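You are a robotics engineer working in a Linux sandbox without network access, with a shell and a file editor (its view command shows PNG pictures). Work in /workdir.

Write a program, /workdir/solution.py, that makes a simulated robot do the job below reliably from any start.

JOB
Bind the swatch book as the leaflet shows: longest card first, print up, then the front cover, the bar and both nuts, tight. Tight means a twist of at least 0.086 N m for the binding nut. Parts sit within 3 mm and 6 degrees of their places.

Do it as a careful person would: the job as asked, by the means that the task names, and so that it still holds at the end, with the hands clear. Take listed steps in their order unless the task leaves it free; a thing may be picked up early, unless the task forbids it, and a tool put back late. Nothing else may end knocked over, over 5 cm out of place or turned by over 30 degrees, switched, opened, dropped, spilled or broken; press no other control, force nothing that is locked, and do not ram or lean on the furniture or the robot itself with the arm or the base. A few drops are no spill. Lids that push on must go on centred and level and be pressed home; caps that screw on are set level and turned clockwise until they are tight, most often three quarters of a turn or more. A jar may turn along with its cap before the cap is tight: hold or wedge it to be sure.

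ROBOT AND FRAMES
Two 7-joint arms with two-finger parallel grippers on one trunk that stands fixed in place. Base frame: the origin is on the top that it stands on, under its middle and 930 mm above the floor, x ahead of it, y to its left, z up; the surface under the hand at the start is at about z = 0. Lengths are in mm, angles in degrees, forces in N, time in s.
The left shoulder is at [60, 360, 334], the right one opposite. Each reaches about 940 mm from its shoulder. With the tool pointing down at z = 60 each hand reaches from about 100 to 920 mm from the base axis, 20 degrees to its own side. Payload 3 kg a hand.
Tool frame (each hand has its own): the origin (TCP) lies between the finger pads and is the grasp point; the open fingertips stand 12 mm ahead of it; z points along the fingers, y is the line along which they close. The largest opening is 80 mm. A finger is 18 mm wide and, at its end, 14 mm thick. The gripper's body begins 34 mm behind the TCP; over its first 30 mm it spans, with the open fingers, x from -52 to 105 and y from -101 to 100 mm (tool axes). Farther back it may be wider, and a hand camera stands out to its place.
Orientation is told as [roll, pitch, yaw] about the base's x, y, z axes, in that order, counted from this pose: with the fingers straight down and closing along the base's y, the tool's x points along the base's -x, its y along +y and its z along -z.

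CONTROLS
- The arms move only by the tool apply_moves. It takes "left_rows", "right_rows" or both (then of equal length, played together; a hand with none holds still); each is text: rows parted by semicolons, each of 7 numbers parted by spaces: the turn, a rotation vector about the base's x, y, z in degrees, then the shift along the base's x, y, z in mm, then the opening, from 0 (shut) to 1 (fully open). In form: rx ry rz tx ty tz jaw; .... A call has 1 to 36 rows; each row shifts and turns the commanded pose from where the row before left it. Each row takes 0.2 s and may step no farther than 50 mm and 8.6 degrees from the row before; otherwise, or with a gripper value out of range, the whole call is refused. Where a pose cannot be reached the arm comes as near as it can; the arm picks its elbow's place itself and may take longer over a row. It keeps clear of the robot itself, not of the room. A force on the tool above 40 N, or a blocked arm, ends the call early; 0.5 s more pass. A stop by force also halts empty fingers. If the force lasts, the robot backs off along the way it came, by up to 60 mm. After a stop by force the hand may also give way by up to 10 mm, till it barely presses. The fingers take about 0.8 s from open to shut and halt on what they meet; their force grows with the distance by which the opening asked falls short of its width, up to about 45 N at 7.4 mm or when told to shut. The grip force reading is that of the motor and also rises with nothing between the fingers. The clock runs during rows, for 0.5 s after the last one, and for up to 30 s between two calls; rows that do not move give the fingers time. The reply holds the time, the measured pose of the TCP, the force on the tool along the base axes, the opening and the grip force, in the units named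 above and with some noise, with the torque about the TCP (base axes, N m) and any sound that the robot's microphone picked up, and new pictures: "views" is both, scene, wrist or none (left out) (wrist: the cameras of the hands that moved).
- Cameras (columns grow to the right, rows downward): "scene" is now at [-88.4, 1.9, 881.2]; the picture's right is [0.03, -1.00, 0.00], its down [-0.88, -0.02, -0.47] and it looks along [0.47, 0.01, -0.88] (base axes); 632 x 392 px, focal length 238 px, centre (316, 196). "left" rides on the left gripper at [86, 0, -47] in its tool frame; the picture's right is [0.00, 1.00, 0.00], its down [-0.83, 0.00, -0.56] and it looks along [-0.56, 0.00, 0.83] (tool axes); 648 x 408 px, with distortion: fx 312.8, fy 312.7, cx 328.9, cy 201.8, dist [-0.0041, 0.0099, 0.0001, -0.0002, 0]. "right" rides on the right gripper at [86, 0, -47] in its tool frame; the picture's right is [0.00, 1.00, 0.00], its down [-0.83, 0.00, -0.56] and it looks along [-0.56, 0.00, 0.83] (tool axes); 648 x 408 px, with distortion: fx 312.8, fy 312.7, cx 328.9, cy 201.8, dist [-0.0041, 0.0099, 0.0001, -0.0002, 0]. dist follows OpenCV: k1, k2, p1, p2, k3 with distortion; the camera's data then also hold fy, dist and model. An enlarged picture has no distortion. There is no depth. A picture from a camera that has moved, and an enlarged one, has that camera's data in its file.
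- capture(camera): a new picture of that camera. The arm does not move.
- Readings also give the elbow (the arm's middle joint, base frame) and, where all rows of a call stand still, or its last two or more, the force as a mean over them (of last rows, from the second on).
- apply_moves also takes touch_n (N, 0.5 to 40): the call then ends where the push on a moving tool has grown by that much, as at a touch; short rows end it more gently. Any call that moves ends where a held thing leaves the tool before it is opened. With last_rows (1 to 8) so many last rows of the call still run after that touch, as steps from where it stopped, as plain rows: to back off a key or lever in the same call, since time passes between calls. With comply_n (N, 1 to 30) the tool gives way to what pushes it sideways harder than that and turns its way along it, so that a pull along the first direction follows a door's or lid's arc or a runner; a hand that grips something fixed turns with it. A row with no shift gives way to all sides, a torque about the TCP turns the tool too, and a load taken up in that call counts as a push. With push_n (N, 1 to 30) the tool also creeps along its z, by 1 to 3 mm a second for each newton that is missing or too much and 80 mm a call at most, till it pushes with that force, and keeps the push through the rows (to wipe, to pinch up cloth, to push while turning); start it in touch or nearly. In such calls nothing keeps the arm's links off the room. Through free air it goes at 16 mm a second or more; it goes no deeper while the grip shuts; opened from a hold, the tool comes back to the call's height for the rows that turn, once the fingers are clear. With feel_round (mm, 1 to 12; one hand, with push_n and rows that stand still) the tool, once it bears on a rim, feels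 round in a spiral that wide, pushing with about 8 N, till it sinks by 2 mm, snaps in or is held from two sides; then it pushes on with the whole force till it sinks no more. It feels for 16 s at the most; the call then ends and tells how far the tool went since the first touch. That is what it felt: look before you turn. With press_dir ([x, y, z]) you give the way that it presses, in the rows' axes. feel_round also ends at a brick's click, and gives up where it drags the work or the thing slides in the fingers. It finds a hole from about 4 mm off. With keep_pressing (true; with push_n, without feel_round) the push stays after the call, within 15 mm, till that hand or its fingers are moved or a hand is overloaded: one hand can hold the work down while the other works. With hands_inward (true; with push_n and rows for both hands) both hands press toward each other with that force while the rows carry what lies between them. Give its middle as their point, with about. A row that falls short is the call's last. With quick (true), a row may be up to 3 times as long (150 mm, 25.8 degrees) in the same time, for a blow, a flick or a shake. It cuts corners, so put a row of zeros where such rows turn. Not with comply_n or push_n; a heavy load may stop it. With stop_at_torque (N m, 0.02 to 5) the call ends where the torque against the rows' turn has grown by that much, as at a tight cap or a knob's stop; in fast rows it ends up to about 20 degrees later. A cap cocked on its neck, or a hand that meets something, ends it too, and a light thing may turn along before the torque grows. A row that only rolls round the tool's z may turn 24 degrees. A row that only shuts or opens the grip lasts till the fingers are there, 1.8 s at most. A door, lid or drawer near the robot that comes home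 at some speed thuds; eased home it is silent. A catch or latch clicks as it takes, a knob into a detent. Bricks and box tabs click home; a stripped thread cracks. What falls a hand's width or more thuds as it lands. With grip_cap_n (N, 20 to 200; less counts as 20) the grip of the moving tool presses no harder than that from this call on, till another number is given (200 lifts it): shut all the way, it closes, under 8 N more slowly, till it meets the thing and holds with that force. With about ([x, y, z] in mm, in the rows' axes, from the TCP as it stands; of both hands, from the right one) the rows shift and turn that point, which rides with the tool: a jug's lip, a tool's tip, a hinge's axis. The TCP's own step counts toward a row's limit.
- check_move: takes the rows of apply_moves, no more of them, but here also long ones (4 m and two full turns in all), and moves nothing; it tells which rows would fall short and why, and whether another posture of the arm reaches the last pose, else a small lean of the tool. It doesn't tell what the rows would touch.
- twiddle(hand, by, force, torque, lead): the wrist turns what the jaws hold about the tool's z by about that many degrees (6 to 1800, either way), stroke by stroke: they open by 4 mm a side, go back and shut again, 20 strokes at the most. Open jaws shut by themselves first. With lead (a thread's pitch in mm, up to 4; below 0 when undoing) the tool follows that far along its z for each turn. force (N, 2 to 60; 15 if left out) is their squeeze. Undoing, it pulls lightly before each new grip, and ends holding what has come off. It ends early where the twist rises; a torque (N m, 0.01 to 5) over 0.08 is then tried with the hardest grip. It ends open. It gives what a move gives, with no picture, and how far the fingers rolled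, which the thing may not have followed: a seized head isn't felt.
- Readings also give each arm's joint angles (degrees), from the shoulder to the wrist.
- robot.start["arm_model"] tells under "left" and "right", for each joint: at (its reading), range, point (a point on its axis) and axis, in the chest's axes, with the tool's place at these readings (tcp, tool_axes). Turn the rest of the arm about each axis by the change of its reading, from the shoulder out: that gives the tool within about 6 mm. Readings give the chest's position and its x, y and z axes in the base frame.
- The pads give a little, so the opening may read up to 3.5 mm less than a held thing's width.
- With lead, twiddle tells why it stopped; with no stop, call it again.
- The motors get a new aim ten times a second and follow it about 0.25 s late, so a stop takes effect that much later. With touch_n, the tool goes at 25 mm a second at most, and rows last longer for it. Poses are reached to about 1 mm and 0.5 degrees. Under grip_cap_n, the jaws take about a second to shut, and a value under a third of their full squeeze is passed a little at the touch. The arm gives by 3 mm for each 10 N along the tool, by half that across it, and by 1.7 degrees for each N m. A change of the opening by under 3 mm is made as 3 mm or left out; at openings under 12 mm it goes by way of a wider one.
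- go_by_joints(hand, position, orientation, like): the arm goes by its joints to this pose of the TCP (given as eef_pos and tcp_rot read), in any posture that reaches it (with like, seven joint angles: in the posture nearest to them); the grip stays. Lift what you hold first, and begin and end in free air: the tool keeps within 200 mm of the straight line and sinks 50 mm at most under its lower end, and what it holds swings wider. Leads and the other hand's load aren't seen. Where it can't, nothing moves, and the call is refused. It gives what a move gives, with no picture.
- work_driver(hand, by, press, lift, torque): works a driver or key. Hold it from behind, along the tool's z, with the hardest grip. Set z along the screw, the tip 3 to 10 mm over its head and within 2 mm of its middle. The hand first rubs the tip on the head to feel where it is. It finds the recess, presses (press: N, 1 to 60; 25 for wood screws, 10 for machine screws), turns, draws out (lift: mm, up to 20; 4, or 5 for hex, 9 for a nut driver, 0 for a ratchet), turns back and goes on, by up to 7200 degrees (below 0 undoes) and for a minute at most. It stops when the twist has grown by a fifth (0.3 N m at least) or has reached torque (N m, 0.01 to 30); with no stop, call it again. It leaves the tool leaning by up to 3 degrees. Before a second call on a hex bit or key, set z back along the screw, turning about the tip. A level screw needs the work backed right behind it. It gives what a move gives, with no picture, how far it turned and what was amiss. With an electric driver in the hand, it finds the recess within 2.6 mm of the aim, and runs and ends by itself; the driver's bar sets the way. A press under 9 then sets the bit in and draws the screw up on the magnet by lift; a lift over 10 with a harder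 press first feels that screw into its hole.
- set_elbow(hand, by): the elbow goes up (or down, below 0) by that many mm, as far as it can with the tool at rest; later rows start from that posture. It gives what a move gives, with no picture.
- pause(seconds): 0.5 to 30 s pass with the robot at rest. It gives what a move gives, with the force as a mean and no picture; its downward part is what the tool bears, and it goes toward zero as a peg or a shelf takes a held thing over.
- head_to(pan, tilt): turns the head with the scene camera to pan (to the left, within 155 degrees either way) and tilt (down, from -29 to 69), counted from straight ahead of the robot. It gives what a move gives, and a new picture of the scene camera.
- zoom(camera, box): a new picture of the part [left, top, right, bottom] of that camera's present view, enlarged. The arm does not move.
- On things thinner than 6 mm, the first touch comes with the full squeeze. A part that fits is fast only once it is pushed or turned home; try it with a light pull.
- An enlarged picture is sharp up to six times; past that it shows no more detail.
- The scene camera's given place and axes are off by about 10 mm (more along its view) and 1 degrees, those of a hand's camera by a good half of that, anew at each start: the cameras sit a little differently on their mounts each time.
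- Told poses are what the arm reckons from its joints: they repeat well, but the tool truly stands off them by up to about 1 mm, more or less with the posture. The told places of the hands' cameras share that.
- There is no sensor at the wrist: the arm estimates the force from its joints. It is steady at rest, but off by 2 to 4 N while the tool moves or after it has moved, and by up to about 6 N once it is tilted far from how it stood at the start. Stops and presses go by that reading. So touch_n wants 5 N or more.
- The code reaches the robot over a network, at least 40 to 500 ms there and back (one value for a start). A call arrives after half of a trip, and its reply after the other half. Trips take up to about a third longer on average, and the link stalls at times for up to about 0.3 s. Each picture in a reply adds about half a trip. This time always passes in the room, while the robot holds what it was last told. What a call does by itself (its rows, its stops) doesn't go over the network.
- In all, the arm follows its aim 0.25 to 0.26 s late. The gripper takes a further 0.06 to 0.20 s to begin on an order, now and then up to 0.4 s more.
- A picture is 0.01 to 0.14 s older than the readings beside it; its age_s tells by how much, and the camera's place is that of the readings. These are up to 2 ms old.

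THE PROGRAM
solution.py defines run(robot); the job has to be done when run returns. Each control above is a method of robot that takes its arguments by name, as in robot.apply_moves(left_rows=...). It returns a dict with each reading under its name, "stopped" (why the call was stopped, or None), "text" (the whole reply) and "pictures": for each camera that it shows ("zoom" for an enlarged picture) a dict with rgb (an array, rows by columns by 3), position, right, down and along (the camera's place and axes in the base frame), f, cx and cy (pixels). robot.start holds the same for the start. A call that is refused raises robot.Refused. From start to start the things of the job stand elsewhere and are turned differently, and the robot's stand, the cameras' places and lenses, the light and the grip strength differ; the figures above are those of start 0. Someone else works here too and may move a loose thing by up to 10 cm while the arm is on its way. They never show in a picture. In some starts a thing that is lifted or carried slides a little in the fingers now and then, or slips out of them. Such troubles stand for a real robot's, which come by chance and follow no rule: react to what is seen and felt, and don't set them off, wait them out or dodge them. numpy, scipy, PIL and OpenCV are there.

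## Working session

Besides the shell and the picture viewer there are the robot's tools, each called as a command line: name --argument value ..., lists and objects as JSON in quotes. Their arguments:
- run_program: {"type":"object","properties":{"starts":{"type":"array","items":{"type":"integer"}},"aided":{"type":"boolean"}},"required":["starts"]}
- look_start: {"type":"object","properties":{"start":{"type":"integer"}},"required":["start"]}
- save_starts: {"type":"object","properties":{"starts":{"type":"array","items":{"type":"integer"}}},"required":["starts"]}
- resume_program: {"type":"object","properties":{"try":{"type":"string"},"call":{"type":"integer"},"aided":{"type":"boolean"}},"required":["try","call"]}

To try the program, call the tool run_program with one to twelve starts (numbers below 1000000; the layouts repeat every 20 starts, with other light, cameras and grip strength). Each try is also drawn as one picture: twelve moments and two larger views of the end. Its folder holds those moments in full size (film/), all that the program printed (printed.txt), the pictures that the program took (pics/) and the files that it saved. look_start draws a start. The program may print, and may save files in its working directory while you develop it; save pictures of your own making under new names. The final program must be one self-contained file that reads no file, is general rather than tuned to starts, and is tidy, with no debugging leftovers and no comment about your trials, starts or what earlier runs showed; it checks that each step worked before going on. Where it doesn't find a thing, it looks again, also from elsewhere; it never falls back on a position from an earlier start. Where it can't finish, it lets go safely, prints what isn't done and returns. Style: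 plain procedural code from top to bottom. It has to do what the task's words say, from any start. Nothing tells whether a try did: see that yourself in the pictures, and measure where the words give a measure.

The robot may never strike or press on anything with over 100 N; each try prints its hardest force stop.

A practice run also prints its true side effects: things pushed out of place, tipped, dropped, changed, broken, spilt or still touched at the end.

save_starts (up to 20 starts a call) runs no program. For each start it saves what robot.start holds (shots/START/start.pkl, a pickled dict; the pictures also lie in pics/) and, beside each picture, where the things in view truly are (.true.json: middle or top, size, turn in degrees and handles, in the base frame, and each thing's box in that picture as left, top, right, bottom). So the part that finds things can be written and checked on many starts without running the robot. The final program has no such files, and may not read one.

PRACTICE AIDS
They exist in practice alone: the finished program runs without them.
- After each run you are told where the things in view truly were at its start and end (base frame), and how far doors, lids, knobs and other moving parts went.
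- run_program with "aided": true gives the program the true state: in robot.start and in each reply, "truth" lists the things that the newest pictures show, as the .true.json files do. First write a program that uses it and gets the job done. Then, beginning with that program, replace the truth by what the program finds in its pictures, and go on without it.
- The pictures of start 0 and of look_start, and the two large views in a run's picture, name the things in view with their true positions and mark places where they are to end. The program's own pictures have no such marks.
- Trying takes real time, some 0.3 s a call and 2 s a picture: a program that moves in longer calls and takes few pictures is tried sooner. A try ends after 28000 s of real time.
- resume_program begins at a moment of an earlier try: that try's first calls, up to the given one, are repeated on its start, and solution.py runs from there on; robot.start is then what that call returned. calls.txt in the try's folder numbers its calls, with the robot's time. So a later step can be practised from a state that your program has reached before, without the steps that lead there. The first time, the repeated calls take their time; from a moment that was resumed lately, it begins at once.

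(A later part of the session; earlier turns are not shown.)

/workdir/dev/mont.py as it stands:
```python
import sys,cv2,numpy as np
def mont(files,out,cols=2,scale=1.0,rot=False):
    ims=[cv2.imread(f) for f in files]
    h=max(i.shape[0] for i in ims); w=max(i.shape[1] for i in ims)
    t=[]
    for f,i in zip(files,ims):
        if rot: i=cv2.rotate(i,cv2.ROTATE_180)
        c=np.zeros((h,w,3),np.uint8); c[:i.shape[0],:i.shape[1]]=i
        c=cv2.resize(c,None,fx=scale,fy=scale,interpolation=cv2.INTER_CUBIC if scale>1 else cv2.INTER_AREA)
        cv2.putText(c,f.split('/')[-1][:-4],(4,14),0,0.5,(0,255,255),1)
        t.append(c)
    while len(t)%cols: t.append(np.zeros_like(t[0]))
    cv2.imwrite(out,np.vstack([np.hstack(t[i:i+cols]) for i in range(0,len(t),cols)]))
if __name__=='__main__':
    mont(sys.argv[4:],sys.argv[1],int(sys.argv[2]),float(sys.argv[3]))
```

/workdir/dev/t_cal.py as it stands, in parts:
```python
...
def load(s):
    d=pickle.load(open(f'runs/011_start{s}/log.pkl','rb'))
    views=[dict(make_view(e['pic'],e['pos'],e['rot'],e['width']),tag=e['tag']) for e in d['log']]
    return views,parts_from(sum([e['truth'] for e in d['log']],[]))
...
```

run_program --starts '[21,22,23,24,29,27,31,32,34,36,38,35]' --aided true

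```text
start 21: the program ran to its end; ended at 29 s after 15 calls; force stops 0; side effects: none; picture: runs/012_start21/film.png
truly, at the start (base frame, mm): back cover middle [325.0, -45.0, 34.0], turned -90.0 degrees; red sample card middle [435.0, -157.0, 21.0], turned -90.0 degrees; blue sample card middle [310.0, 145.0, 21.0], turned -90.0 degrees; green sample card middle [305.0, -235.0, 21.0], turned -90.0 degrees; white sample card middle [450.0, 67.0, 21.0], turned -90.0 degrees; purple sample card middle [295.0, 67.0, 21.0], turned -90.0 degrees; orange sample card middle [460.0, -235.0, 21.0], turned -90.0 degrees; yellow sample card middle [465.0, 145.0, 21.0], turned -90.0 degrees; front cover middle [280.0, -157.0, 21.0], turned -90.0 degrees; binding bar middle [450.0, -45.0, 15.0], turned 0.0 degrees; binding nut middle [505.0, -17.0, 17.0], turned -90.0 degrees; binding nut middle [505.0, -73.0, 17.0], turned -90.0 degrees; sponge middle [510.0, -360.0, 16.0]; swatch book leaflet middle [679.0, -34.0, 133.0], turned -90.0 degrees; outsize tag pack middle [390.0, -350.0, 18.0], turned 174.0 degrees; printed sheet middle [555.0, 459.0, 113.0], its own corners [[751.0, 266.0, 113.0], [658.0, 714.0, 113.0], [359.0, 652.0, 113.0], [452.0, 204.0, 113.0]], 100% lying open
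truly, at the end (base frame, mm): back cover middle [325.0, -45.0, 34.0], turned -90.0 degrees; red sample card middle [435.0, -157.0, 21.0], turned -90.0 degrees; blue sample card middle [310.0, 145.0, 21.0], turned -90.0 degrees; green sample card middle [305.0, -235.0, 21.0], turned -90.0 degrees; white sample card middle [450.0, 67.0, 21.0], turned -90.0 degrees; purple sample card middle [295.0, 67.0, 21.0], turned -90.0 degrees; orange sample card middle [460.0, -235.0, 21.0], turned -90.0 degrees; yellow sample card middle [465.0, 145.0, 21.0], turned -90.0 degrees; front cover middle [280.0, -157.0, 21.0], turned -90.0 degrees; binding bar middle [450.0, -45.0, 15.0], turned 0.0 degrees; binding nut middle [505.0, -17.0, 17.0], turned -90.0 degrees; binding nut middle [505.0, -73.0, 17.0], turned -90.0 degrees; beige work board middle [375.0, -45.0, 10.0], turned -90.0 degrees; rubber stamp middle [280.0, -340.0, 39.0], turned -90.0 degrees; outsize tag pack middle [390.0, -350.0, 18.0], turned 174.0 degrees; printed sheet middle [555.0, 489.0, 118.0], its own corners [[750.0, 295.0, 118.0], [659.0, 743.0, 118.0], [360.0, 682.0, 118.0], [451.0, 234.0, 118.0]], 100% lying open

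start 22: the program ran to its end; ended at 29 s after 15 calls; force stops 0; side effects: none; picture: runs/012_start22/film.png
truly, at the start (base frame, mm): back cover middle [325.0, 5.0, 34.0], turned -90.0 degrees; red sample card middle [435.0, -107.0, 21.0], turned -90.0 degrees; blue sample card middle [310.0, 195.0, 21.0], turned -90.0 degrees; green sample card middle [305.0, -185.0, 21.0], turned -90.0 degrees; white sample card middle [450.0, 117.0, 21.0], turned -90.0 degrees; purple sample card middle [295.0, 117.0, 21.0], turned -90.0 degrees; orange sample card middle [460.0, -185.0, 21.0], turned -90.0 degrees; yellow sample card middle [465.0, 195.0, 21.0], turned -90.0 degrees; front cover middle [280.0, -107.0, 21.0], turned -90.0 degrees; binding bar middle [450.0, 5.0, 15.0], turned 0.0 degrees; binding nut middle [525.0, 33.0, 17.0], turned -70.0 degrees; binding nut middle [505.0, -23.0, 17.0], turned -90.0 degrees; swatch book leaflet middle [684.0, -1.0, 133.0], turned -92.0 degrees; printed sheet middle [555.0, 509.0, 113.0], its own corners [[751.0, 316.0, 113.0], [658.0, 764.0, 113.0], [359.0, 702.0, 113.0], [452.0, 254.0, 113.0]], 100% lying open; printed sheet middle [555.0, 512.0, 114.0], its own corners [[749.0, 318.0, 114.0], [660.0, 766.0, 114.0], [361.0, 707.0, 114.0], [450.0, 259.0, 114.0]], 100% lying open; printed sheet middle [555.0, 516.0, 115.0], its own corners [[750.0, 322.0, 115.0], [659.0, 770.0, 114.0], [360.0, 710.0, 114.0], [451.0, 262.0, 114.0]], 100% lying open
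truly, at the end (base frame, mm): back cover middle [325.0, 5.0, 34.0], turned -90.0 degrees; red sample card middle [435.0, -107.0, 21.0], turned -90.0 degrees; blue sample card middle [310.0, 195.0, 21.0], turned -90.0 degrees; green sample card middle [305.0, -185.0, 21.0], turned -90.0 degrees; white sample card middle [450.0, 117.0, 21.0], turned -90.0 degrees; purple sample card middle [295.0, 117.0, 21.0], turned -90.0 degrees; orange sample card middle [460.0, -185.0, 21.0], turned -90.0 degrees; yellow sample card middle [465.0, 195.0, 21.0], turned -90.0 degrees; front cover middle [280.0, -107.0, 21.0], turned -90.0 degrees; binding bar middle [450.0, 5.0, 15.0], turned 0.0 degrees; binding nut middle [525.0, 33.0, 17.0], turned -70.0 degrees; binding nut middle [505.0, -23.0, 17.0], turned -90.0 degrees; beige work board middle [375.0, 5.0, 10.0], turned -90.0 degrees; rubber stamp middle [280.0, -290.0, 39.0], turned -90.0 degrees; outsize tag pack middle [390.0, -300.0, 18.0], turned 174.0 degrees; printed sheet middle [555.0, 539.0, 118.0], its own corners [[750.0, 345.0, 118.0], [659.0, 793.0, 118.0], [360.0, 732.0, 118.0], [451.0, 284.0, 118.0]], 100% lying open

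start 23: the program ran to its end; ended at 25 s after 15 calls; force stops 0; side effects: none; picture: runs/012_start23/film.png
truly, at the start (base frame, mm): back cover middle [325.0, 5.0, 34.0], turned -90.0 degrees; red sample card middle [435.0, -107.0, 21.0], turned -90.0 degrees; blue sample card middle [310.0, 195.0, 21.0], turned -90.0 degrees; green sample card middle [305.0, -185.0, 21.0], turned -90.0 degrees; white sample card middle [450.0, 117.0, 21.0], turned -90.0 degrees; purple sample card middle [295.0, 117.0, 21.0], turned -90.0 degrees; orange sample card middle [460.0, -185.0, 21.0], turned -90.0 degrees; yellow sample card middle [465.0, 195.0, 21.0], turned -90.0 degrees; front cover middle [280.0, -107.0, 21.0], turned -90.0 degrees; binding bar middle [450.0, 5.0, 15.0], turned 0.0 degrees; binding nut middle [505.0, 33.0, 17.0], turned -90.0 degrees; binding nut middle [505.0, -23.0, 17.0], turned -90.0 degrees; swatch book leaflet middle [663.0, -27.0, 133.0], turned -91.0 degrees; sponge middle [510.0, -310.0, 16.0]; outsize tag pack middle [390.0, -300.0, 18.0], turned 174.0 degrees; printed sheet middle [555.0, 509.0, 113.0], its own corners [[750.0, 316.0, 113.0], [658.0, 764.0, 113.0], [359.0, 702.0, 113.0], [452.0, 255.0, 113.0]], 100% lying open
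truly, at the end (base frame, mm): back cover middle [325.0, 5.0, 34.0], turned -90.0 degrees; red sample card middle [435.0, -107.0, 21.0], turned -90.0 degrees; blue sample card middle [310.0, 195.0, 21.0], turned -90.0 degrees; green sample card middle [305.0, -185.0, 21.0], turned -90.0 degrees; white sample card middle [450.0, 117.0, 21.0], turned -90.0 degrees; purple sample card middle [295.0, 117.0, 21.0], turned -90.0 degrees; orange sample card middle [460.0, -185.0, 21.0], turned -90.0 degrees; yellow sample card middle [465.0, 195.0, 21.0], turned -90.0 degrees; front cover middle [280.0, -107.0, 21.0], turned -90.0 degrees; binding bar middle [450.0, 5.0, 15.0], turned 0.0 degrees; binding nut middle [505.0, 33.0, 17.0], turned -90.0 degrees; binding nut middle [505.0, -23.0, 17.0], turned -90.0 degrees; beige work board middle [375.0, 5.0, 10.0], turned -90.0 degrees; rubber stamp middle [280.0, -290.0, 39.0], turned -90.0 degrees; outsize tag pack middle [390.0, -300.0, 18.0], turned 174.0 degrees; printed sheet middle [555.0, 539.0, 118.0], its own corners [[750.0, 345.0, 118.0], [659.0, 793.0, 118.0], [360.0, 732.0, 118.0], [451.0, 285.0, 118.0]], 100% lying open

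start 24: the program ran to its end; ended at 27 s after 15 calls; force stops 0; side effects: none; picture: runs/012_start24/film.png
truly, at the start (base frame, mm): back cover middle [325.0, 55.0, 34.0], turned -90.0 degrees; red sample card middle [435.0, -57.0, 21.0], turned -90.0 degrees; blue sample card middle [310.0, 245.0, 21.0], turned -90.0 degrees; green sample card middle [305.0, -135.0, 21.0], turned -90.0 degrees; white sample card middle [450.0, 167.0, 21.0], turned -90.0 degrees; purple sample card middle [295.0, 167.0, 21.0], turned -90.0 degrees; orange sample card middle [460.0, -135.0, 21.0], turned -90.0 degrees; yellow sample card middle [465.0, 245.0, 21.0], turned -90.0 degrees; front cover middle [280.0, -57.0, 21.0], turned -90.0 degrees; binding bar middle [450.0, 55.0, 15.0], turned 0.0 degrees; binding nut middle [523.0, 75.0, 17.0], turned 78.0 degrees; binding nut middle [505.0, 27.0, 17.0], turned -90.0 degrees; printed sheet middle [555.0, 559.0, 113.0], its own corners [[751.0, 366.0, 113.0], [658.0, 814.0, 113.0], [359.0, 752.0, 113.0], [452.0, 304.0, 113.0]], 100% lying open; printed sheet middle [555.0, 562.0, 114.0], its own corners [[749.0, 368.0, 114.0], [660.0, 816.0, 114.0], [361.0, 757.0, 114.0], [450.0, 309.0, 114.0]], 100% lying open; printed sheet middle [555.0, 566.0, 115.0], its own corners [[750.0, 372.0, 115.0], [659.0, 820.0, 114.0], [360.0, 760.0, 114.0], [451.0, 312.0, 114.0]], 100% lying open; printed sheet middle [555.0, 569.0, 115.0], its own corners [[748.0, 374.0, 115.0], [661.0, 822.0, 115.0], [362.0, 764.0, 115.0], [449.0, 315.0, 115.0]], 100% lying open
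truly, at the end (base frame, mm): back cover middle [325.0, 55.0, 34.0], turned -90.0 degrees; red sample card middle [435.0, -57.0, 21.0], turned -90.0 degrees; blue sample card middle [310.0, 245.0, 21.0], turned -90.0 degrees; green sample card middle [305.0, -135.0, 21.0], turned -90.0 degrees; white sample card middle [450.0, 167.0, 21.0], turned -90.0 degrees; purple sample card middle [295.0, 167.0, 21.0], turned -90.0 degrees; orange sample card middle [460.0, -135.0, 21.0], turned -90.0 degrees; yellow sample card middle [465.0, 245.0, 21.0], turned -90.0 degrees; front cover middle [280.0, -57.0, 21.0], turned -90.0 degrees; binding bar middle [450.0, 55.0, 15.0], turned 0.0 degrees; binding nut middle [523.0, 75.0, 17.0], turned 78.0 degrees; binding nut middle [505.0, 27.0, 17.0], turned -90.0 degrees; beige work board middle [375.0, 55.0, 10.0], turned -90.0 degrees; rubber stamp middle [280.0, -240.0, 39.0], turned -90.0 degrees; outsize tag pack middle [390.0, -250.0, 18.0], turned 174.0 degrees; printed sheet middle [555.0, 589.0, 118.0], its own corners [[750.0, 395.0, 118.0], [659.0, 843.0, 118.0], [360.0, 782.0, 118.0], [451.0, 334.0, 118.0]], 100% lying open

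start 29: the program ran to its end; ended at 26 s after 15 calls; force stops 0; side effects: none; picture: runs/012_start29/film.png
truly, at the start (base frame, mm): back cover middle [275.0, 55.0, 34.0], turned -90.0 degrees; red sample card middle [385.0, -57.0, 21.0], turned -90.0 degrees; blue sample card middle [260.0, 245.0, 21.0], turned -90.0 degrees; green sample card middle [255.0, -135.0, 21.0], turned -90.0 degrees; white sample card middle [400.0, 167.0, 21.0], turned -90.0 degrees; purple sample card middle [245.0, 167.0, 21.0], turned -90.0 degrees; orange sample card middle [410.0, -135.0, 21.0], turned -90.0 degrees; yellow sample card middle [415.0, 245.0, 21.0], turned -90.0 degrees; front cover middle [230.0, -57.0, 21.0], turned -90.0 degrees; binding bar middle [400.0, 55.0, 15.0], turned 0.0 degrees; binding nut middle [455.0, 83.0, 17.0], turned -90.0 degrees; binding nut middle [471.0, 15.0, 17.0], turned -77.0 degrees; job card middle [620.0, -270.0, 0.0], its own corners [[658.0, -334.0, 0.0], [658.0, -206.0, 0.0], [582.0, -206.0, 0.0], [582.0, -334.0, 0.0]], 100% lying open; swatch book leaflet middle [617.0, 56.0, 133.0], turned -93.0 degrees; printed sheet middle [505.0, 559.0, 113.0], its own corners [[701.0, 366.0, 113.0], [608.0, 814.0, 113.0], [309.0, 752.0, 113.0], [402.0, 304.0, 113.0]], 100% lying open; printed sheet middle [505.0, 562.0, 114.0], its own corners [[699.0, 368.0, 114.0], [610.0, 816.0, 114.0], [311.0, 757.0, 114.0], [400.0, 309.0, 114.0]], 100% lying open
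truly, at the end (base frame, mm): back cover middle [275.0, 55.0, 34.0], turned -90.0 degrees; red sample card middle [385.0, -57.0, 21.0], turned -90.0 degrees; blue sample card middle [260.0, 245.0, 21.0], turned -90.0 degrees; green sample card middle [255.0, -135.0, 21.0], turned -90.0 degrees; white sample card middle [400.0, 167.0, 21.0], turned -90.0 degrees; purple sample card middle [245.0, 167.0, 21.0], turned -90.0 degrees; orange sample card middle [410.0, -135.0, 21.0], turned -90.0 degrees; yellow sample card middle [415.0, 245.0, 21.0], turned -90.0 degrees; front cover middle [230.0, -57.0, 21.0], turned -90.0 degrees; binding bar middle [400.0, 55.0, 15.0], turned 0.0 degrees; binding nut middle [455.0, 83.0, 17.0], turned -90.0 degrees; binding nut middle [471.0, 15.0, 17.0], turned -77.0 degrees; beige work board middle [325.0, 55.0, 10.0], turned -90.0 degrees; rubber stamp middle [230.0, -240.0, 39.0], turned -90.0 degrees; outsize tag pack middle [340.0, -250.0, 18.0], turned 174.0 degrees; printed sheet middle [505.0, 589.0, 118.0], its own corners [[700.0, 395.0, 118.0], [609.0, 843.0, 118.0], [310.0, 782.0, 118.0], [401.0, 334.0, 118.0]], 100% lying open

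start 27: the program ran to its end; ended at 29 s after 15 calls; force stops 0; side effects: none; picture: runs/012_start27/film.png
truly, at the start (base frame, mm): back cover middle [325.0, 5.0, 34.0], turned -90.0 degrees; red sample card middle [435.0, -107.0, 21.0], turned -90.0 degrees; blue sample card middle [310.0, 195.0, 21.0], turned -90.0 degrees; green sample card middle [305.0, -185.0, 21.0], turned -90.0 degrees; white sample card middle [450.0, 117.0, 21.0], turned -90.0 degrees; purple sample card middle [295.0, 117.0, 21.0], turned -90.0 degrees; orange sample card middle [460.0, -185.0, 21.0], turned -90.0 degrees; yellow sample card middle [465.0, 195.0, 21.0], turned -90.0 degrees; front cover middle [280.0, -107.0, 21.0], turned -90.0 degrees; binding bar middle [458.0, 24.0, 15.0], turned 159.0 degrees; binding nut middle [505.0, 33.0, 17.0], turned -90.0 degrees; binding nut middle [514.0, -14.0, 17.0], turned 77.0 degrees; printed sheet middle [555.0, 509.0, 113.0], its own corners [[751.0, 316.0, 113.0], [658.0, 764.0, 113.0], [359.0, 702.0, 113.0], [452.0, 254.0, 113.0]], 100% lying open; printed sheet middle [555.0, 512.0, 114.0], its own corners [[749.0, 318.0, 114.0], [660.0, 766.0, 114.0], [361.0, 707.0, 114.0], [450.0, 259.0, 114.0]], 100% lying open; printed sheet middle [555.0, 516.0, 115.0], its own corners [[750.0, 322.0, 115.0], [659.0, 770.0, 114.0], [360.0, 710.0, 114.0], [451.0, 262.0, 114.0]], 100% lying open; printed sheet middle [555.0, 519.0, 115.0], its own corners [[748.0, 324.0, 115.0], [661.0, 772.0, 115.0], [362.0, 714.0, 115.0], [449.0, 265.0, 115.0]], 100% lying open
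truly, at the end (base frame, mm): back cover middle [325.0, 5.0, 34.0], turned -90.0 degrees; red sample card middle [435.0, -107.0, 21.0], turned -90.0 degrees; blue sample card middle [310.0, 195.0, 21.0], turned -90.0 degrees; green sample card middle [305.0, -185.0, 21.0], turned -90.0 degrees; white sample card middle [450.0, 117.0, 21.0], turned -90.0 degrees; purple sample card middle [295.0, 117.0, 21.0], turned -90.0 degrees; orange sample card middle [460.0, -185.0, 21.0], turned -90.0 degrees; yellow sample card middle [465.0, 195.0, 21.0], turned -90.0 degrees; front cover middle [280.0, -107.0, 21.0], turned -90.0 degrees; binding bar middle [458.0, 24.0, 15.0], turned 159.0 degrees; binding nut middle [505.0, 33.0, 17.0], turned -90.0 degrees; binding nut middle [514.0, -14.0, 17.0], turned 77.0 degrees; beige work board middle [375.0, 5.0, 10.0], turned -90.0 degrees; rubber stamp middle [280.0, -290.0, 39.0], turned -90.0 degrees; outsize tag pack middle [390.0, -300.0, 18.0], turned 174.0 degrees; printed sheet middle [555.0, 539.0, 118.0], its own corners [[750.0, 345.0, 118.0], [659.0, 793.0, 118.0], [360.0, 732.0, 118.0], [451.0, 284.0, 118.0]], 100% lying open

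start 31: the program ran to its end; ended at 28 s after 15 calls; force stops 0; side effects: none; picture: runs/012_start31/film.png
truly, at the start (base frame, mm): back cover middle [325.0, -95.0, 34.0], turned -90.0 degrees; red sample card middle [435.0, -207.0, 21.0], turned -90.0 degrees; blue sample card middle [310.0, 95.0, 21.0], turned -90.0 degrees; green sample card middle [305.0, -285.0, 21.0], turned -90.0 degrees; white sample card middle [450.0, 17.0, 21.0], turned -90.0 degrees; purple sample card middle [295.0, 17.0, 21.0], turned -90.0 degrees; orange sample card middle [460.0, -285.0, 21.0], turned -90.0 degrees; yellow sample card middle [465.0, 95.0, 21.0], turned -90.0 degrees; front cover middle [280.0, -207.0, 21.0], turned -90.0 degrees; binding bar middle [450.0, -95.0, 15.0], turned 0.0 degrees; binding nut middle [491.0, -125.0, 17.0], turned -15.0 degrees; sponge middle [510.0, -410.0, 16.0]; outsize tag pack middle [390.0, -400.0, 18.0], turned 174.0 degrees; swatch book leaflet middle [676.0, -87.0, 133.0], turned -91.0 degrees; job card middle [670.0, -420.0, 0.0], its own corners [[708.0, -483.0, 0.0], [708.0, -356.0, 0.0], [632.0, -356.0, 0.0], [632.0, -483.0, 0.0]], 100% lying open; rubber stamp middle [280.0, -390.0, 39.0], turned -90.0 degrees
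truly, at the end (base frame, mm): back cover middle [325.0, -95.0, 34.0], turned -90.0 degrees; red sample card middle [435.0, -207.0, 21.0], turned -90.0 degrees; blue sample card middle [310.0, 95.0, 21.0], turned -90.0 degrees; green sample card middle [305.0, -285.0, 21.0], turned -90.0 degrees; white sample card middle [450.0, 17.0, 21.0], turned -90.0 degrees; purple sample card middle [295.0, 17.0, 21.0], turned -90.0 degrees; orange sample card middle [460.0, -285.0, 21.0], turned -90.0 degrees; yellow sample card middle [465.0, 95.0, 21.0], turned -90.0 degrees; front cover middle [280.0, -207.0, 21.0], turned -90.0 degrees; binding bar middle [450.0, -95.0, 15.0], turned 0.0 degrees; binding nut middle [495.0, -80.0, 17.0], turned -157.0 degrees; binding nut middle [491.0, -125.0, 17.0], turned -15.0 degrees; beige work board middle [375.0, -95.0, 10.0], turned -90.0 degrees; rubber stamp middle [280.0, -390.0, 39.0], turned -90.0 degrees; outsize tag pack middle [390.0, -400.0, 18.0], turned 174.0 degrees; sponge middle [510.0, -410.0, 16.0]

start 32: the program ran to its end; ended at 28 s after 15 calls; force stops 0; side effects: none; picture: runs/012_start32/film.png
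truly, at the start (base frame, mm): back cover middle [325.0, -95.0, 34.0], turned -90.0 degrees; red sample card middle [435.0, -207.0, 21.0], turned -90.0 degrees; blue sample card middle [310.0, 95.0, 21.0], turned -90.0 degrees; green sample card middle [305.0, -285.0, 21.0], turned -90.0 degrees; white sample card middle [450.0, 17.0, 21.0], turned -90.0 degrees; purple sample card middle [295.0, 17.0, 21.0], turned -90.0 degrees; orange sample card middle [460.0, -285.0, 21.0], turned -90.0 degrees; yellow sample card middle [465.0, 95.0, 21.0], turned -90.0 degrees; front cover middle [280.0, -207.0, 21.0], turned -90.0 degrees; binding bar middle [450.0, -95.0, 15.0], turned 0.0 degrees; binding nut middle [505.0, -67.0, 17.0], turned -90.0 degrees; binding nut middle [505.0, -123.0, 17.0], turned -90.0 degrees; sponge middle [510.0, -410.0, 16.0]; outsize tag pack middle [390.0, -400.0, 18.0], turned 174.0 degrees; printed sheet middle [555.0, 409.0, 113.0], its own corners [[751.0, 216.0, 113.0], [658.0, 664.0, 113.0], [359.0, 602.0, 113.0], [452.0, 155.0, 113.0]], 100% lying open; printed sheet middle [555.0, 413.0, 114.0], its own corners [[749.0, 218.0, 114.0], [660.0, 666.0, 114.0], [361.0, 607.0, 114.0], [450.0, 159.0, 114.0]], 100% lying open
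truly, at the end (base frame, mm): back cover middle [325.0, -95.0, 34.0], turned -90.0 degrees; red sample card middle [435.0, -207.0, 21.0], turned -90.0 degrees; blue sample card middle [310.0, 95.0, 21.0], turned -90.0 degrees; green sample card middle [305.0, -285.0, 21.0], turned -90.0 degrees; white sample card middle [450.0, 17.0, 21.0], turned -90.0 degrees; purple sample card middle [295.0, 17.0, 21.0], turned -90.0 degrees; orange sample card middle [460.0, -285.0, 21.0], turned -90.0 degrees; yellow sample card middle [465.0, 95.0, 21.0], turned -90.0 degrees; front cover middle [280.0, -207.0, 21.0], turned -90.0 degrees; binding bar middle [450.0, -95.0, 15.0], turned 0.0 degrees; binding nut middle [505.0, -67.0, 17.0], turned -90.0 degrees; binding nut middle [505.0, -123.0, 17.0], turned -90.0 degrees; beige work board middle [375.0, -95.0, 10.0], turned -90.0 degrees; rubber stamp middle [280.0, -390.0, 39.0], turned -90.0 degrees; outsize tag pack middle [390.0, -400.0, 18.0], turned 174.0 degrees; sponge middle [510.0, -410.0, 16.0]

start 34: the program ran to its end; ended at 27 s after 15 calls; force stops 0; side effects: none; picture: runs/012_start34/film.png
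truly, at the start (base frame, mm): back cover middle [325.0, 5.0, 34.0], turned -90.0 degrees; red sample card middle [435.0, -107.0, 21.0], turned -90.0 degrees; blue sample card middle [310.0, 195.0, 21.0], turned -90.0 degrees; green sample card middle [305.0, -185.0, 21.0], turned -90.0 degrees; white sample card middle [450.0, 117.0, 21.0], turned -90.0 degrees; purple sample card middle [295.0, 117.0, 21.0], turned -90.0 degrees; orange sample card middle [460.0, -185.0, 21.0], turned -90.0 degrees; yellow sample card middle [465.0, 195.0, 21.0], turned -90.0 degrees; front cover middle [280.0, -107.0, 21.0], turned -90.0 degrees; binding bar middle [450.0, 5.0, 15.0], turned 0.0 degrees; binding nut middle [514.0, 41.0, 17.0], turned 73.0 degrees; binding nut middle [508.0, -3.0, 17.0], turned -96.0 degrees; swatch book leaflet middle [675.0, -27.0, 133.0], turned -89.0 degrees; sponge middle [510.0, -310.0, 16.0]; job card middle [670.0, -320.0, 0.0], its own corners [[708.0, -383.0, 0.0], [708.0, -256.0, 0.0], [632.0, -256.0, 0.0], [632.0, -383.0, 0.0]], 100% lying open; outsize tag pack middle [390.0, -300.0, 18.0], turned 174.0 degrees
truly, at the end (base frame, mm): back cover middle [325.0, 5.0, 34.0], turned -90.0 degrees; red sample card middle [435.0, -107.0, 21.0], turned -90.0 degrees; blue sample card middle [310.0, 195.0, 21.0], turned -90.0 degrees; green sample card middle [305.0, -185.0, 21.0], turned -90.0 degrees; white sample card middle [450.0, 117.0, 21.0], turned -90.0 degrees; purple sample card middle [295.0, 117.0, 21.0], turned -90.0 degrees; orange sample card middle [460.0, -185.0, 21.0], turned -90.0 degrees; yellow sample card middle [465.0, 195.0, 21.0], turned -90.0 degrees; front cover middle [280.0, -107.0, 21.0], turned -90.0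 degrees; binding bar middle [450.0, 5.0, 15.0], turned 0.0 degrees; binding nut middle [514.0, 41.0, 17.0], turned 73.0 degrees; binding nut middle [508.0, -3.0, 17.0], turned -96.0 degrees; beige work board middle [375.0, 5.0, 10.0], turned -90.0 degrees; rubber stamp middle [280.0, -290.0, 39.0], turned -90.0 degrees; outsize tag pack middle [390.0, -300.0, 18.0], turned 174.0 degrees; printed sheet middle [555.0, 539.0, 118.0], its own corners [[750.0, 345.0, 118.0], [659.0, 793.0, 118.0], [360.0, 732.0, 118.0], [451.0, 285.0, 118.0]], 100% lying open

start 36: the program ran to its end; ended at 34 s after 15 calls; force stops 0; side effects: none; picture: runs/012_start36/film.png
truly, at the start (base frame, mm): back cover middle [325.0, -45.0, 34.0], turned -90.0 degrees; red sample card middle [435.0, -157.0, 21.0], turned -90.0 degrees; blue sample card middle [310.0, 145.0, 21.0], turned -90.0 degrees; green sample card middle [305.0, -235.0, 21.0], turned -90.0 degrees; white sample card middle [450.0, 67.0, 21.0], turned -90.0 degrees; purple sample card middle [295.0, 67.0, 21.0], turned -90.0 degrees; orange sample card middle [460.0, -235.0, 21.0], turned -90.0 degrees; yellow sample card middle [465.0, 145.0, 21.0], turned -90.0 degrees; front cover middle [280.0, -157.0, 21.0], turned -90.0 degrees; binding bar middle [450.0, -45.0, 15.0], turned 0.0 degrees; binding nut middle [524.0, -20.0, 17.0], turned -90.0 degrees; binding nut middle [505.0, -73.0, 17.0], turned -90.0 degrees; sponge middle [510.0, -360.0, 16.0]; job card middle [670.0, -370.0, 0.0], its own corners [[708.0, -434.0, 0.0], [708.0, -306.0, 0.0], [632.0, -306.0, 0.0], [632.0, -434.0, 0.0]], 100% lying open; ink pad middle [620.0, -530.0, 8.0], turned 90.0 degrees; swatch book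 leaflet middle [671.0, -56.0, 133.0], turned -90.0 degrees
truly, at the end (base frame, mm): back cover middle [325.0, -45.0, 34.0], turned -90.0 degrees; red sample card middle [435.0, -157.0, 21.0], turned -90.0 degrees; blue sample card middle [310.0, 145.0, 21.0], turned -90.0 degrees; green sample card middle [305.0, -235.0, 21.0], turned -90.0 degrees; white sample card middle [450.0, 67.0, 21.0], turned -90.0 degrees; purple sample card middle [295.0, 67.0, 21.0], turned -90.0 degrees; orange sample card middle [460.0, -235.0, 21.0], turned -90.0 degrees; yellow sample card middle [465.0, 145.0, 21.0], turned -90.0 degrees; front cover middle [280.0, -157.0, 21.0], turned -90.0 degrees; binding bar middle [450.0, -45.0, 15.0], turned 0.0 degrees; binding nut middle [524.0, -20.0, 17.0], turned -90.0 degrees; binding nut middle [505.0, -73.0, 17.0], turned -90.0 degrees; beige work board middle [375.0, -45.0, 10.0], turned -90.0 degrees; rubber stamp middle [280.0, -340.0, 39.0], turned -90.0 degrees; outsize tag pack middle [390.0, -350.0, 18.0], turned 174.0 degrees; printed sheet middle [555.0, 489.0, 118.0], its own corners [[750.0, 295.0, 118.0], [659.0, 743.0, 118.0], [360.0, 682.0, 118.0], [451.0, 234.0, 118.0]], 100% lying open

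start 38: the program ran to its end; ended at 24 s after 15 calls; force stops 0; side effects: none; picture: runs/012_start38/film.png
truly, at the start (base frame, mm): back cover middle [325.0, 105.0, 34.0], turned -90.0 degrees; red sample card middle [435.0, -7.0, 21.0], turned -90.0 degrees; blue sample card middle [310.0, 295.0, 21.0], turned -90.0 degrees; green sample card middle [305.0, -85.0, 21.0], turned -90.0 degrees; white sample card middle [450.0, 217.0, 21.0], turned -90.0 degrees; purple sample card middle [295.0, 217.0, 21.0], turned -90.0 degrees; orange sample card middle [460.0, -85.0, 21.0], turned -90.0 degrees; yellow sample card middle [465.0, 295.0, 21.0], turned -90.0 degrees; front cover middle [280.0, -7.0, 21.0], turned -90.0 degrees; binding bar middle [450.0, 105.0, 15.0], turned 0.0 degrees; binding nut middle [505.0, 133.0, 17.0], turned -90.0 degrees; binding nut middle [492.0, 94.0, 17.0], turned -84.0 degrees; printed sheet middle [555.0, 609.0, 113.0], its own corners [[750.0, 416.0, 113.0], [658.0, 864.0, 113.0], [359.0, 802.0, 113.0], [452.0, 355.0, 113.0]], 100% lying open; printed sheet middle [555.0, 613.0, 114.0], its own corners [[749.0, 418.0, 114.0], [660.0, 866.0, 114.0], [361.0, 807.0, 114.0], [450.0, 359.0, 114.0]], 100% lying open; printed sheet middle [555.0, 616.0, 115.0], its own corners [[749.0, 422.0, 115.0], [659.0, 870.0, 114.0], [360.0, 810.0, 114.0], [451.0, 362.0, 114.0]], 100% lying open; printed sheet bundle middle [555.0, 609.0, 102.0], turned 102.0 degrees
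truly, at the end (base frame, mm): back cover middle [325.0, 105.0, 34.0], turned -90.0 degrees; red sample card middle [435.0, -7.0, 21.0], turned -90.0 degrees; blue sample card middle [310.0, 295.0, 21.0], turned -90.0 degrees; green sample card middle [305.0, -85.0, 21.0], turned -90.0 degrees; white sample card middle [450.0, 217.0, 21.0], turned -90.0 degrees; purple sample card middle [295.0, 217.0, 21.0], turned -90.0 degrees; orange sample card middle [460.0, -85.0, 21.0], turned -90.0 degrees; yellow sample card middle [465.0, 295.0, 21.0], turned -90.0 degrees; front cover middle [280.0, -7.0, 21.0], turned -90.0 degrees; binding bar middle [450.0, 105.0, 15.0], turned 0.0 degrees; binding nut middle [505.0, 133.0, 17.0], turned -90.0 degrees; binding nut middle [492.0, 94.0, 17.0], turned -84.0 degrees; beige work board middle [375.0, 105.0, 10.0], turned -90.0 degrees; rubber stamp middle [280.0, -190.0, 39.0], turned -90.0 degrees; outsize tag pack middle [390.0, -200.0, 18.0], turned 174.0 degrees; printed sheet middle [555.0, 609.0, 113.0], its own corners [[750.0, 416.0, 113.0], [658.0, 864.0, 113.0], [359.0, 802.0, 113.0], [452.0, 355.0, 113.0]], 100% lying open

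start 35: the program ran to its end; ended at 35 s after 15 calls; force stops 0; side effects: none; picture: runs/012_start35/film.png
truly, at the start (base frame, mm): back cover middle [325.0, -95.0, 34.0], turned -90.0 degrees; red sample card middle [435.0, -207.0, 21.0], turned -90.0 degrees; blue sample card middle [310.0, 95.0, 21.0], turned -90.0 degrees; green sample card middle [305.0, -285.0, 21.0], turned -90.0 degrees; white sample card middle [450.0, 17.0, 21.0], turned -90.0 degrees; purple sample card middle [295.0, 17.0, 21.0], turned -90.0 degrees; orange sample card middle [460.0, -285.0, 21.0], turned -90.0 degrees; yellow sample card middle [465.0, 95.0, 21.0], turned -90.0 degrees; front cover middle [280.0, -207.0, 21.0], turned -90.0 degrees; binding bar middle [447.0, -107.0, 15.0], turned 175.0 degrees; binding nut middle [490.0, -60.0, 17.0], turned -13.0 degrees; binding nut middle [505.0, -123.0, 17.0], turned -90.0 degrees; swatch book leaflet middle [675.0, -95.0, 133.0], turned -91.0 degrees; printed sheet middle [555.0, 409.0, 113.0], its own corners [[751.0, 216.0, 113.0], [658.0, 664.0, 113.0], [359.0, 602.0, 113.0], [452.0, 154.0, 113.0]], 100% lying open; printed sheet middle [555.0, 412.0, 114.0], its own corners [[749.0, 218.0, 114.0], [660.0, 666.0, 114.0], [361.0, 607.0, 114.0], [450.0, 159.0, 114.0]], 100% lying open; printed sheet middle [555.0, 416.0, 115.0], its own corners [[750.0, 222.0, 115.0], [659.0, 670.0, 114.0], [360.0, 610.0, 114.0], [451.0, 162.0, 114.0]], 100% lying open
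truly, at the end (base frame, mm): back cover middle [325.0, -95.0, 34.0], turned -90.0 degrees; red sample card middle [435.0, -207.0, 21.0], turned -90.0 degrees; blue sample card middle [310.0, 95.0, 21.0], turned -90.0 degrees; green sample card middle [305.0, -285.0, 21.0], turned -90.0 degrees; white sample card middle [450.0, 17.0, 21.0], turned -90.0 degrees; purple sample card middle [295.0, 17.0, 21.0], turned -90.0 degrees; orange sample card middle [460.0, -285.0, 21.0], turned -90.0 degrees; yellow sample card middle [465.0, 95.0, 21.0], turned -90.0 degrees; front cover middle [280.0, -207.0, 21.0], turned -90.0 degrees; binding bar middle [447.0, -107.0, 15.0], turned 175.0 degrees; binding nut middle [490.0, -60.0, 17.0], turned -13.0 degrees; binding nut middle [505.0, -123.0, 17.0], turned -90.0 degrees; beige work board middle [375.0, -95.0, 10.0], turned -90.0 degrees; rubber stamp middle [280.0, -390.0, 39.0], turned -90.0 degrees; outsize tag pack middle [390.0, -400.0, 18.0], turned 174.0 degrees; sponge middle [510.0, -410.0, 16.0]
```

```bash
cd /workdir; F=""; for s in 21 22 23 24 29 27 31 32 34 36 38 35; do F="$F runs/012_start$s/pics/005_right.png"; done; python3 dev/mont.py /tmp/m.png 3 1 $F
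```

```text
[ WARN:0@0.081] global loadsave.cpp:275 findDecoder imread_('runs/012_start38/pics/005_right.png'): can't open/read file: check file path/integrity
Traceback (most recent call last):
  File "/workdir/dev/mont.py", line 15, in <module>
    mont(sys.argv[4:],sys.argv[1],int(sys.argv[2]),float(sys.argv[3]))
    ~~~~^^^^^^^^^^^^^^^^^^^^^^^^^^^^^^^^^^^^^^^^^^^^^^^^^^^^^^^^^^^^^^
  File "/workdir/dev/mont.py", line 4, in mont
    h=max(i.shape[0] for i in ims); w=max(i.shape[1] for i in ims)
  File "/workdir/dev/mont.py", line 4, in <genexpr>
    h=max(i.shape[0] for i in ims); w=max(i.shape[1] for i in ims)
          ^^^^^^^
AttributeError: 'NoneType' object has no attribute 'shape'
```

View /tmp/m.png

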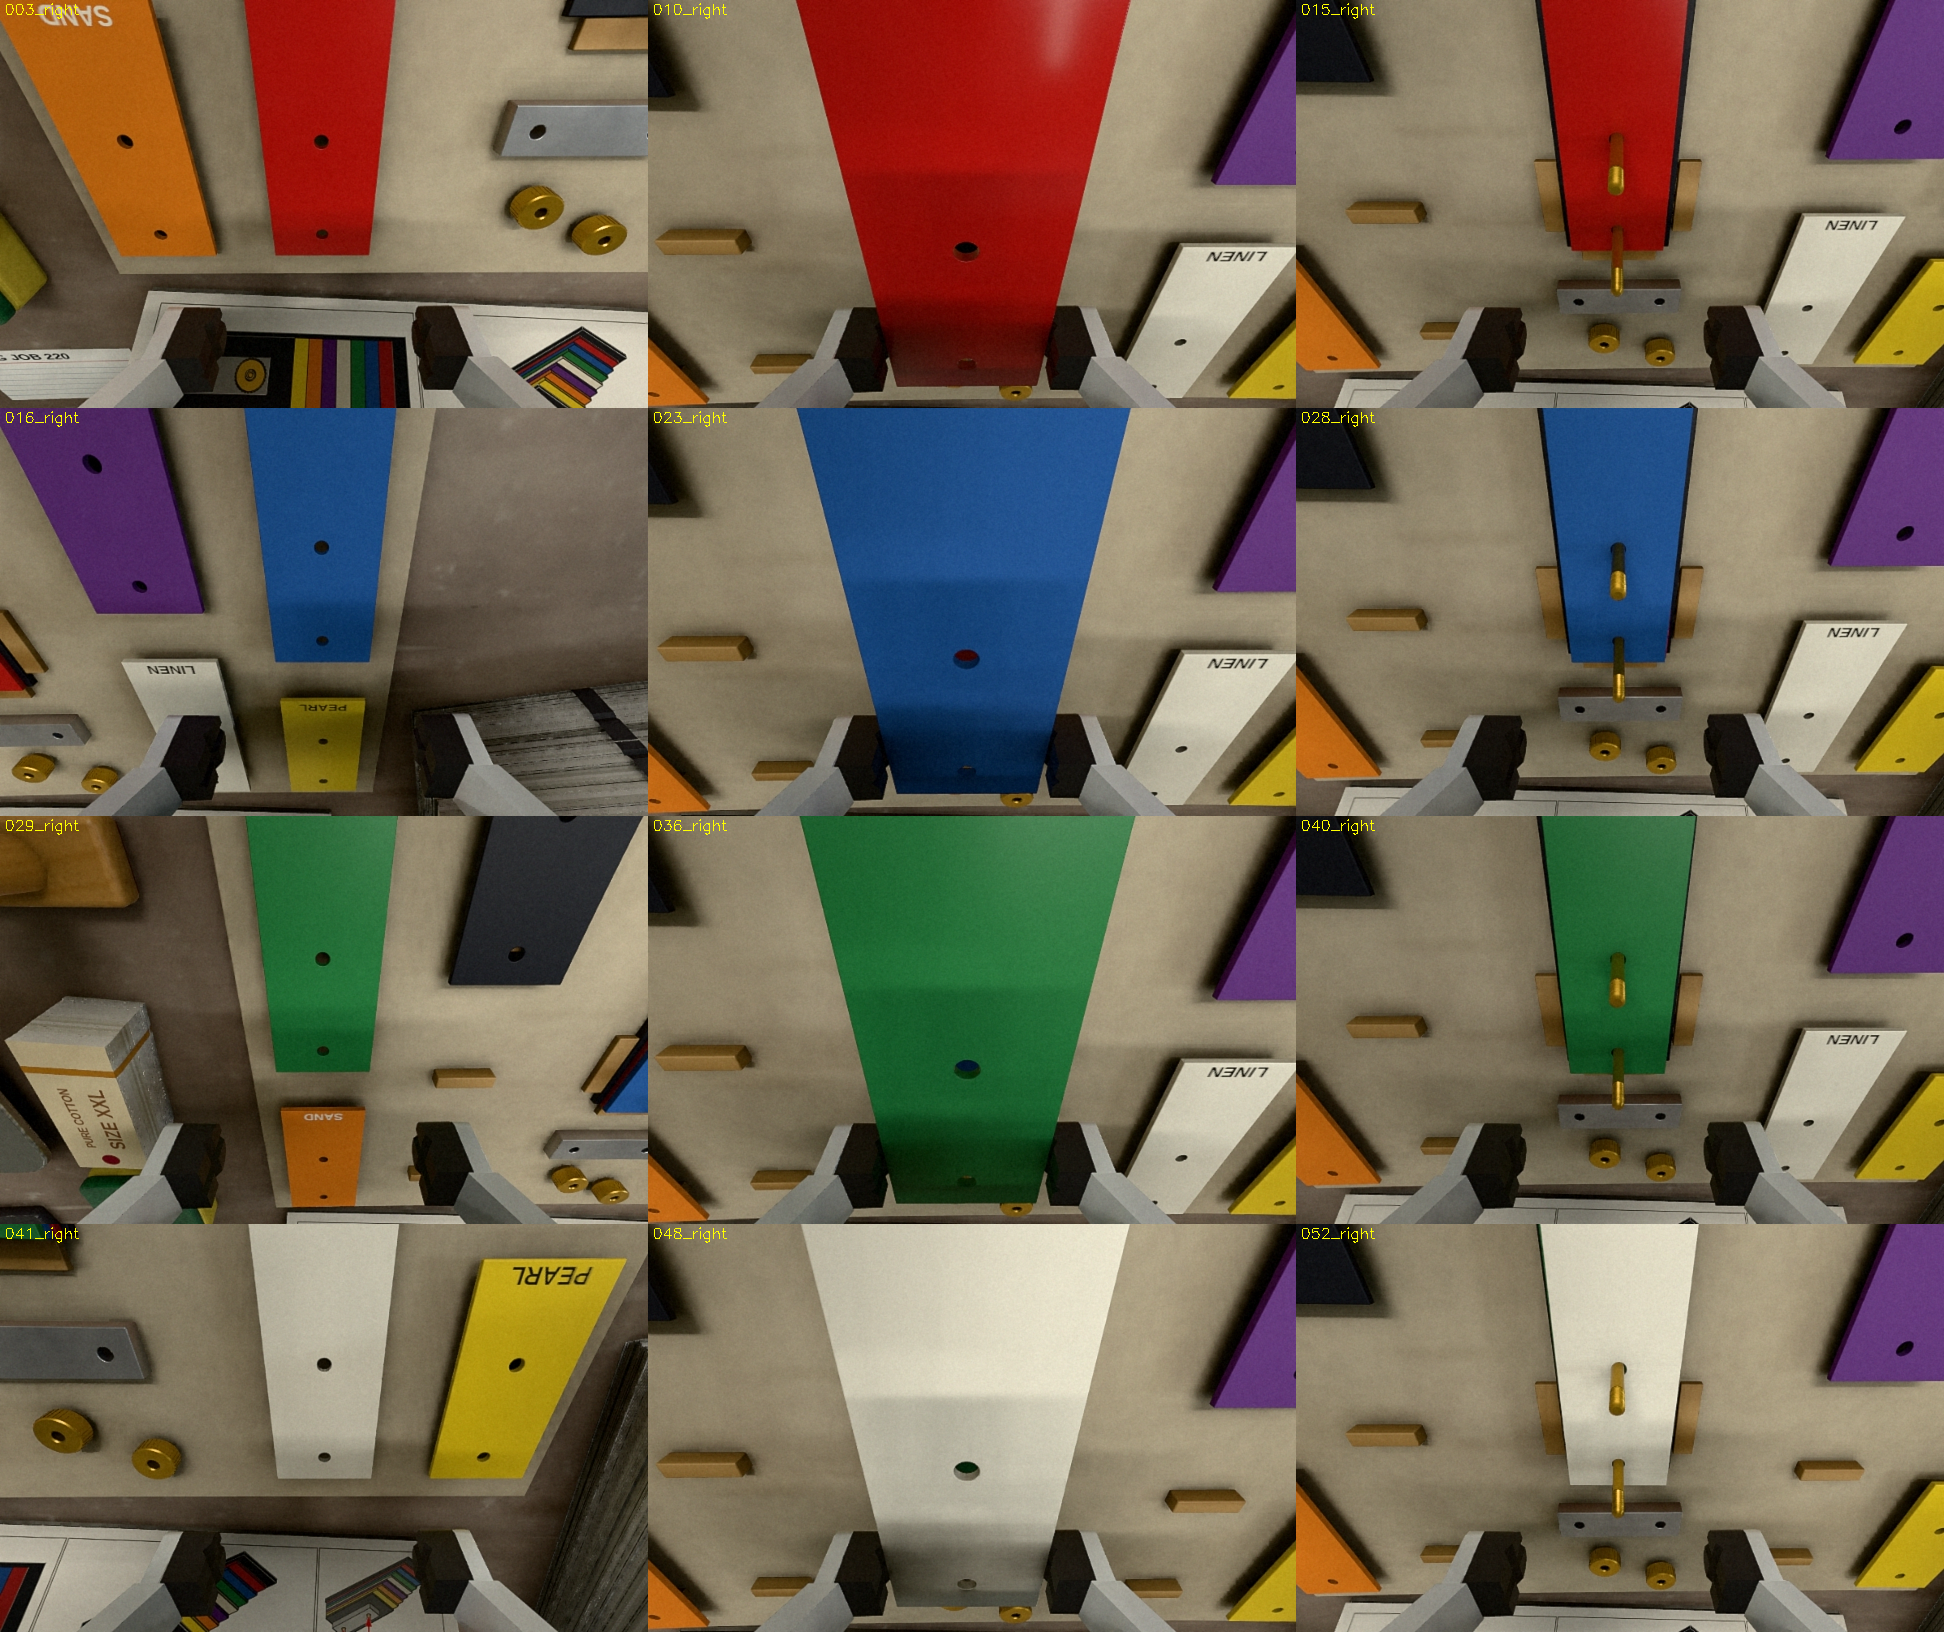

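```bash
cd /workdir; cat > /tmp/a.py <<'E'
import pickle,numpy as np,cv2
ims=[]
for s in (21,22,23,24,29,27,31,32,34,36,38,35):
    d=pickle.load(open(f'runs/012_start{s}/log.pkl','rb'))
    im=d['log'][0]['pic']['rgb'][...,::-1].copy(); cv2.putText(im,str(s),(4,14),0,0.5,(0,255,255),1); ims.append(im)
    if s in(21,38): print([(e['tag'],e['pos'],e['rot']) for e in d['log'][:4]])
cv2.imwrite('/tmp/m2.png',np.vstack([np.hstack(ims[i:i+3]) for i in range(0,12,3)]))
E
python3 /tmp/a.py
```

```text
[('first', [319.1, 0.6, 360.0], [-0.2, 15.2, -0.1]), ('s1', [319.8, -80.3, 360.2], [-0.1, 15.2, -0.1]), ('s2', [319.4, -9.2, 360.3], [-0.2, 15.2, -0.1]), ('s3', [379.6, -44.9, 360.1], [-0.1, 15.3, -0.1])]
[('first', [319.6, 0.2, 360.0], [0.1, 14.9, -0.2]), ('s1', [319.2, 69.8, 360.0], [0.1, 15.0, -0.1]), ('s2', [319.6, 140.0, 359.4], [0.1, 15.0, -0.2]), ('s3', [379.6, 104.3, 360.2], [0.1, 15.0, -0.1])]
```

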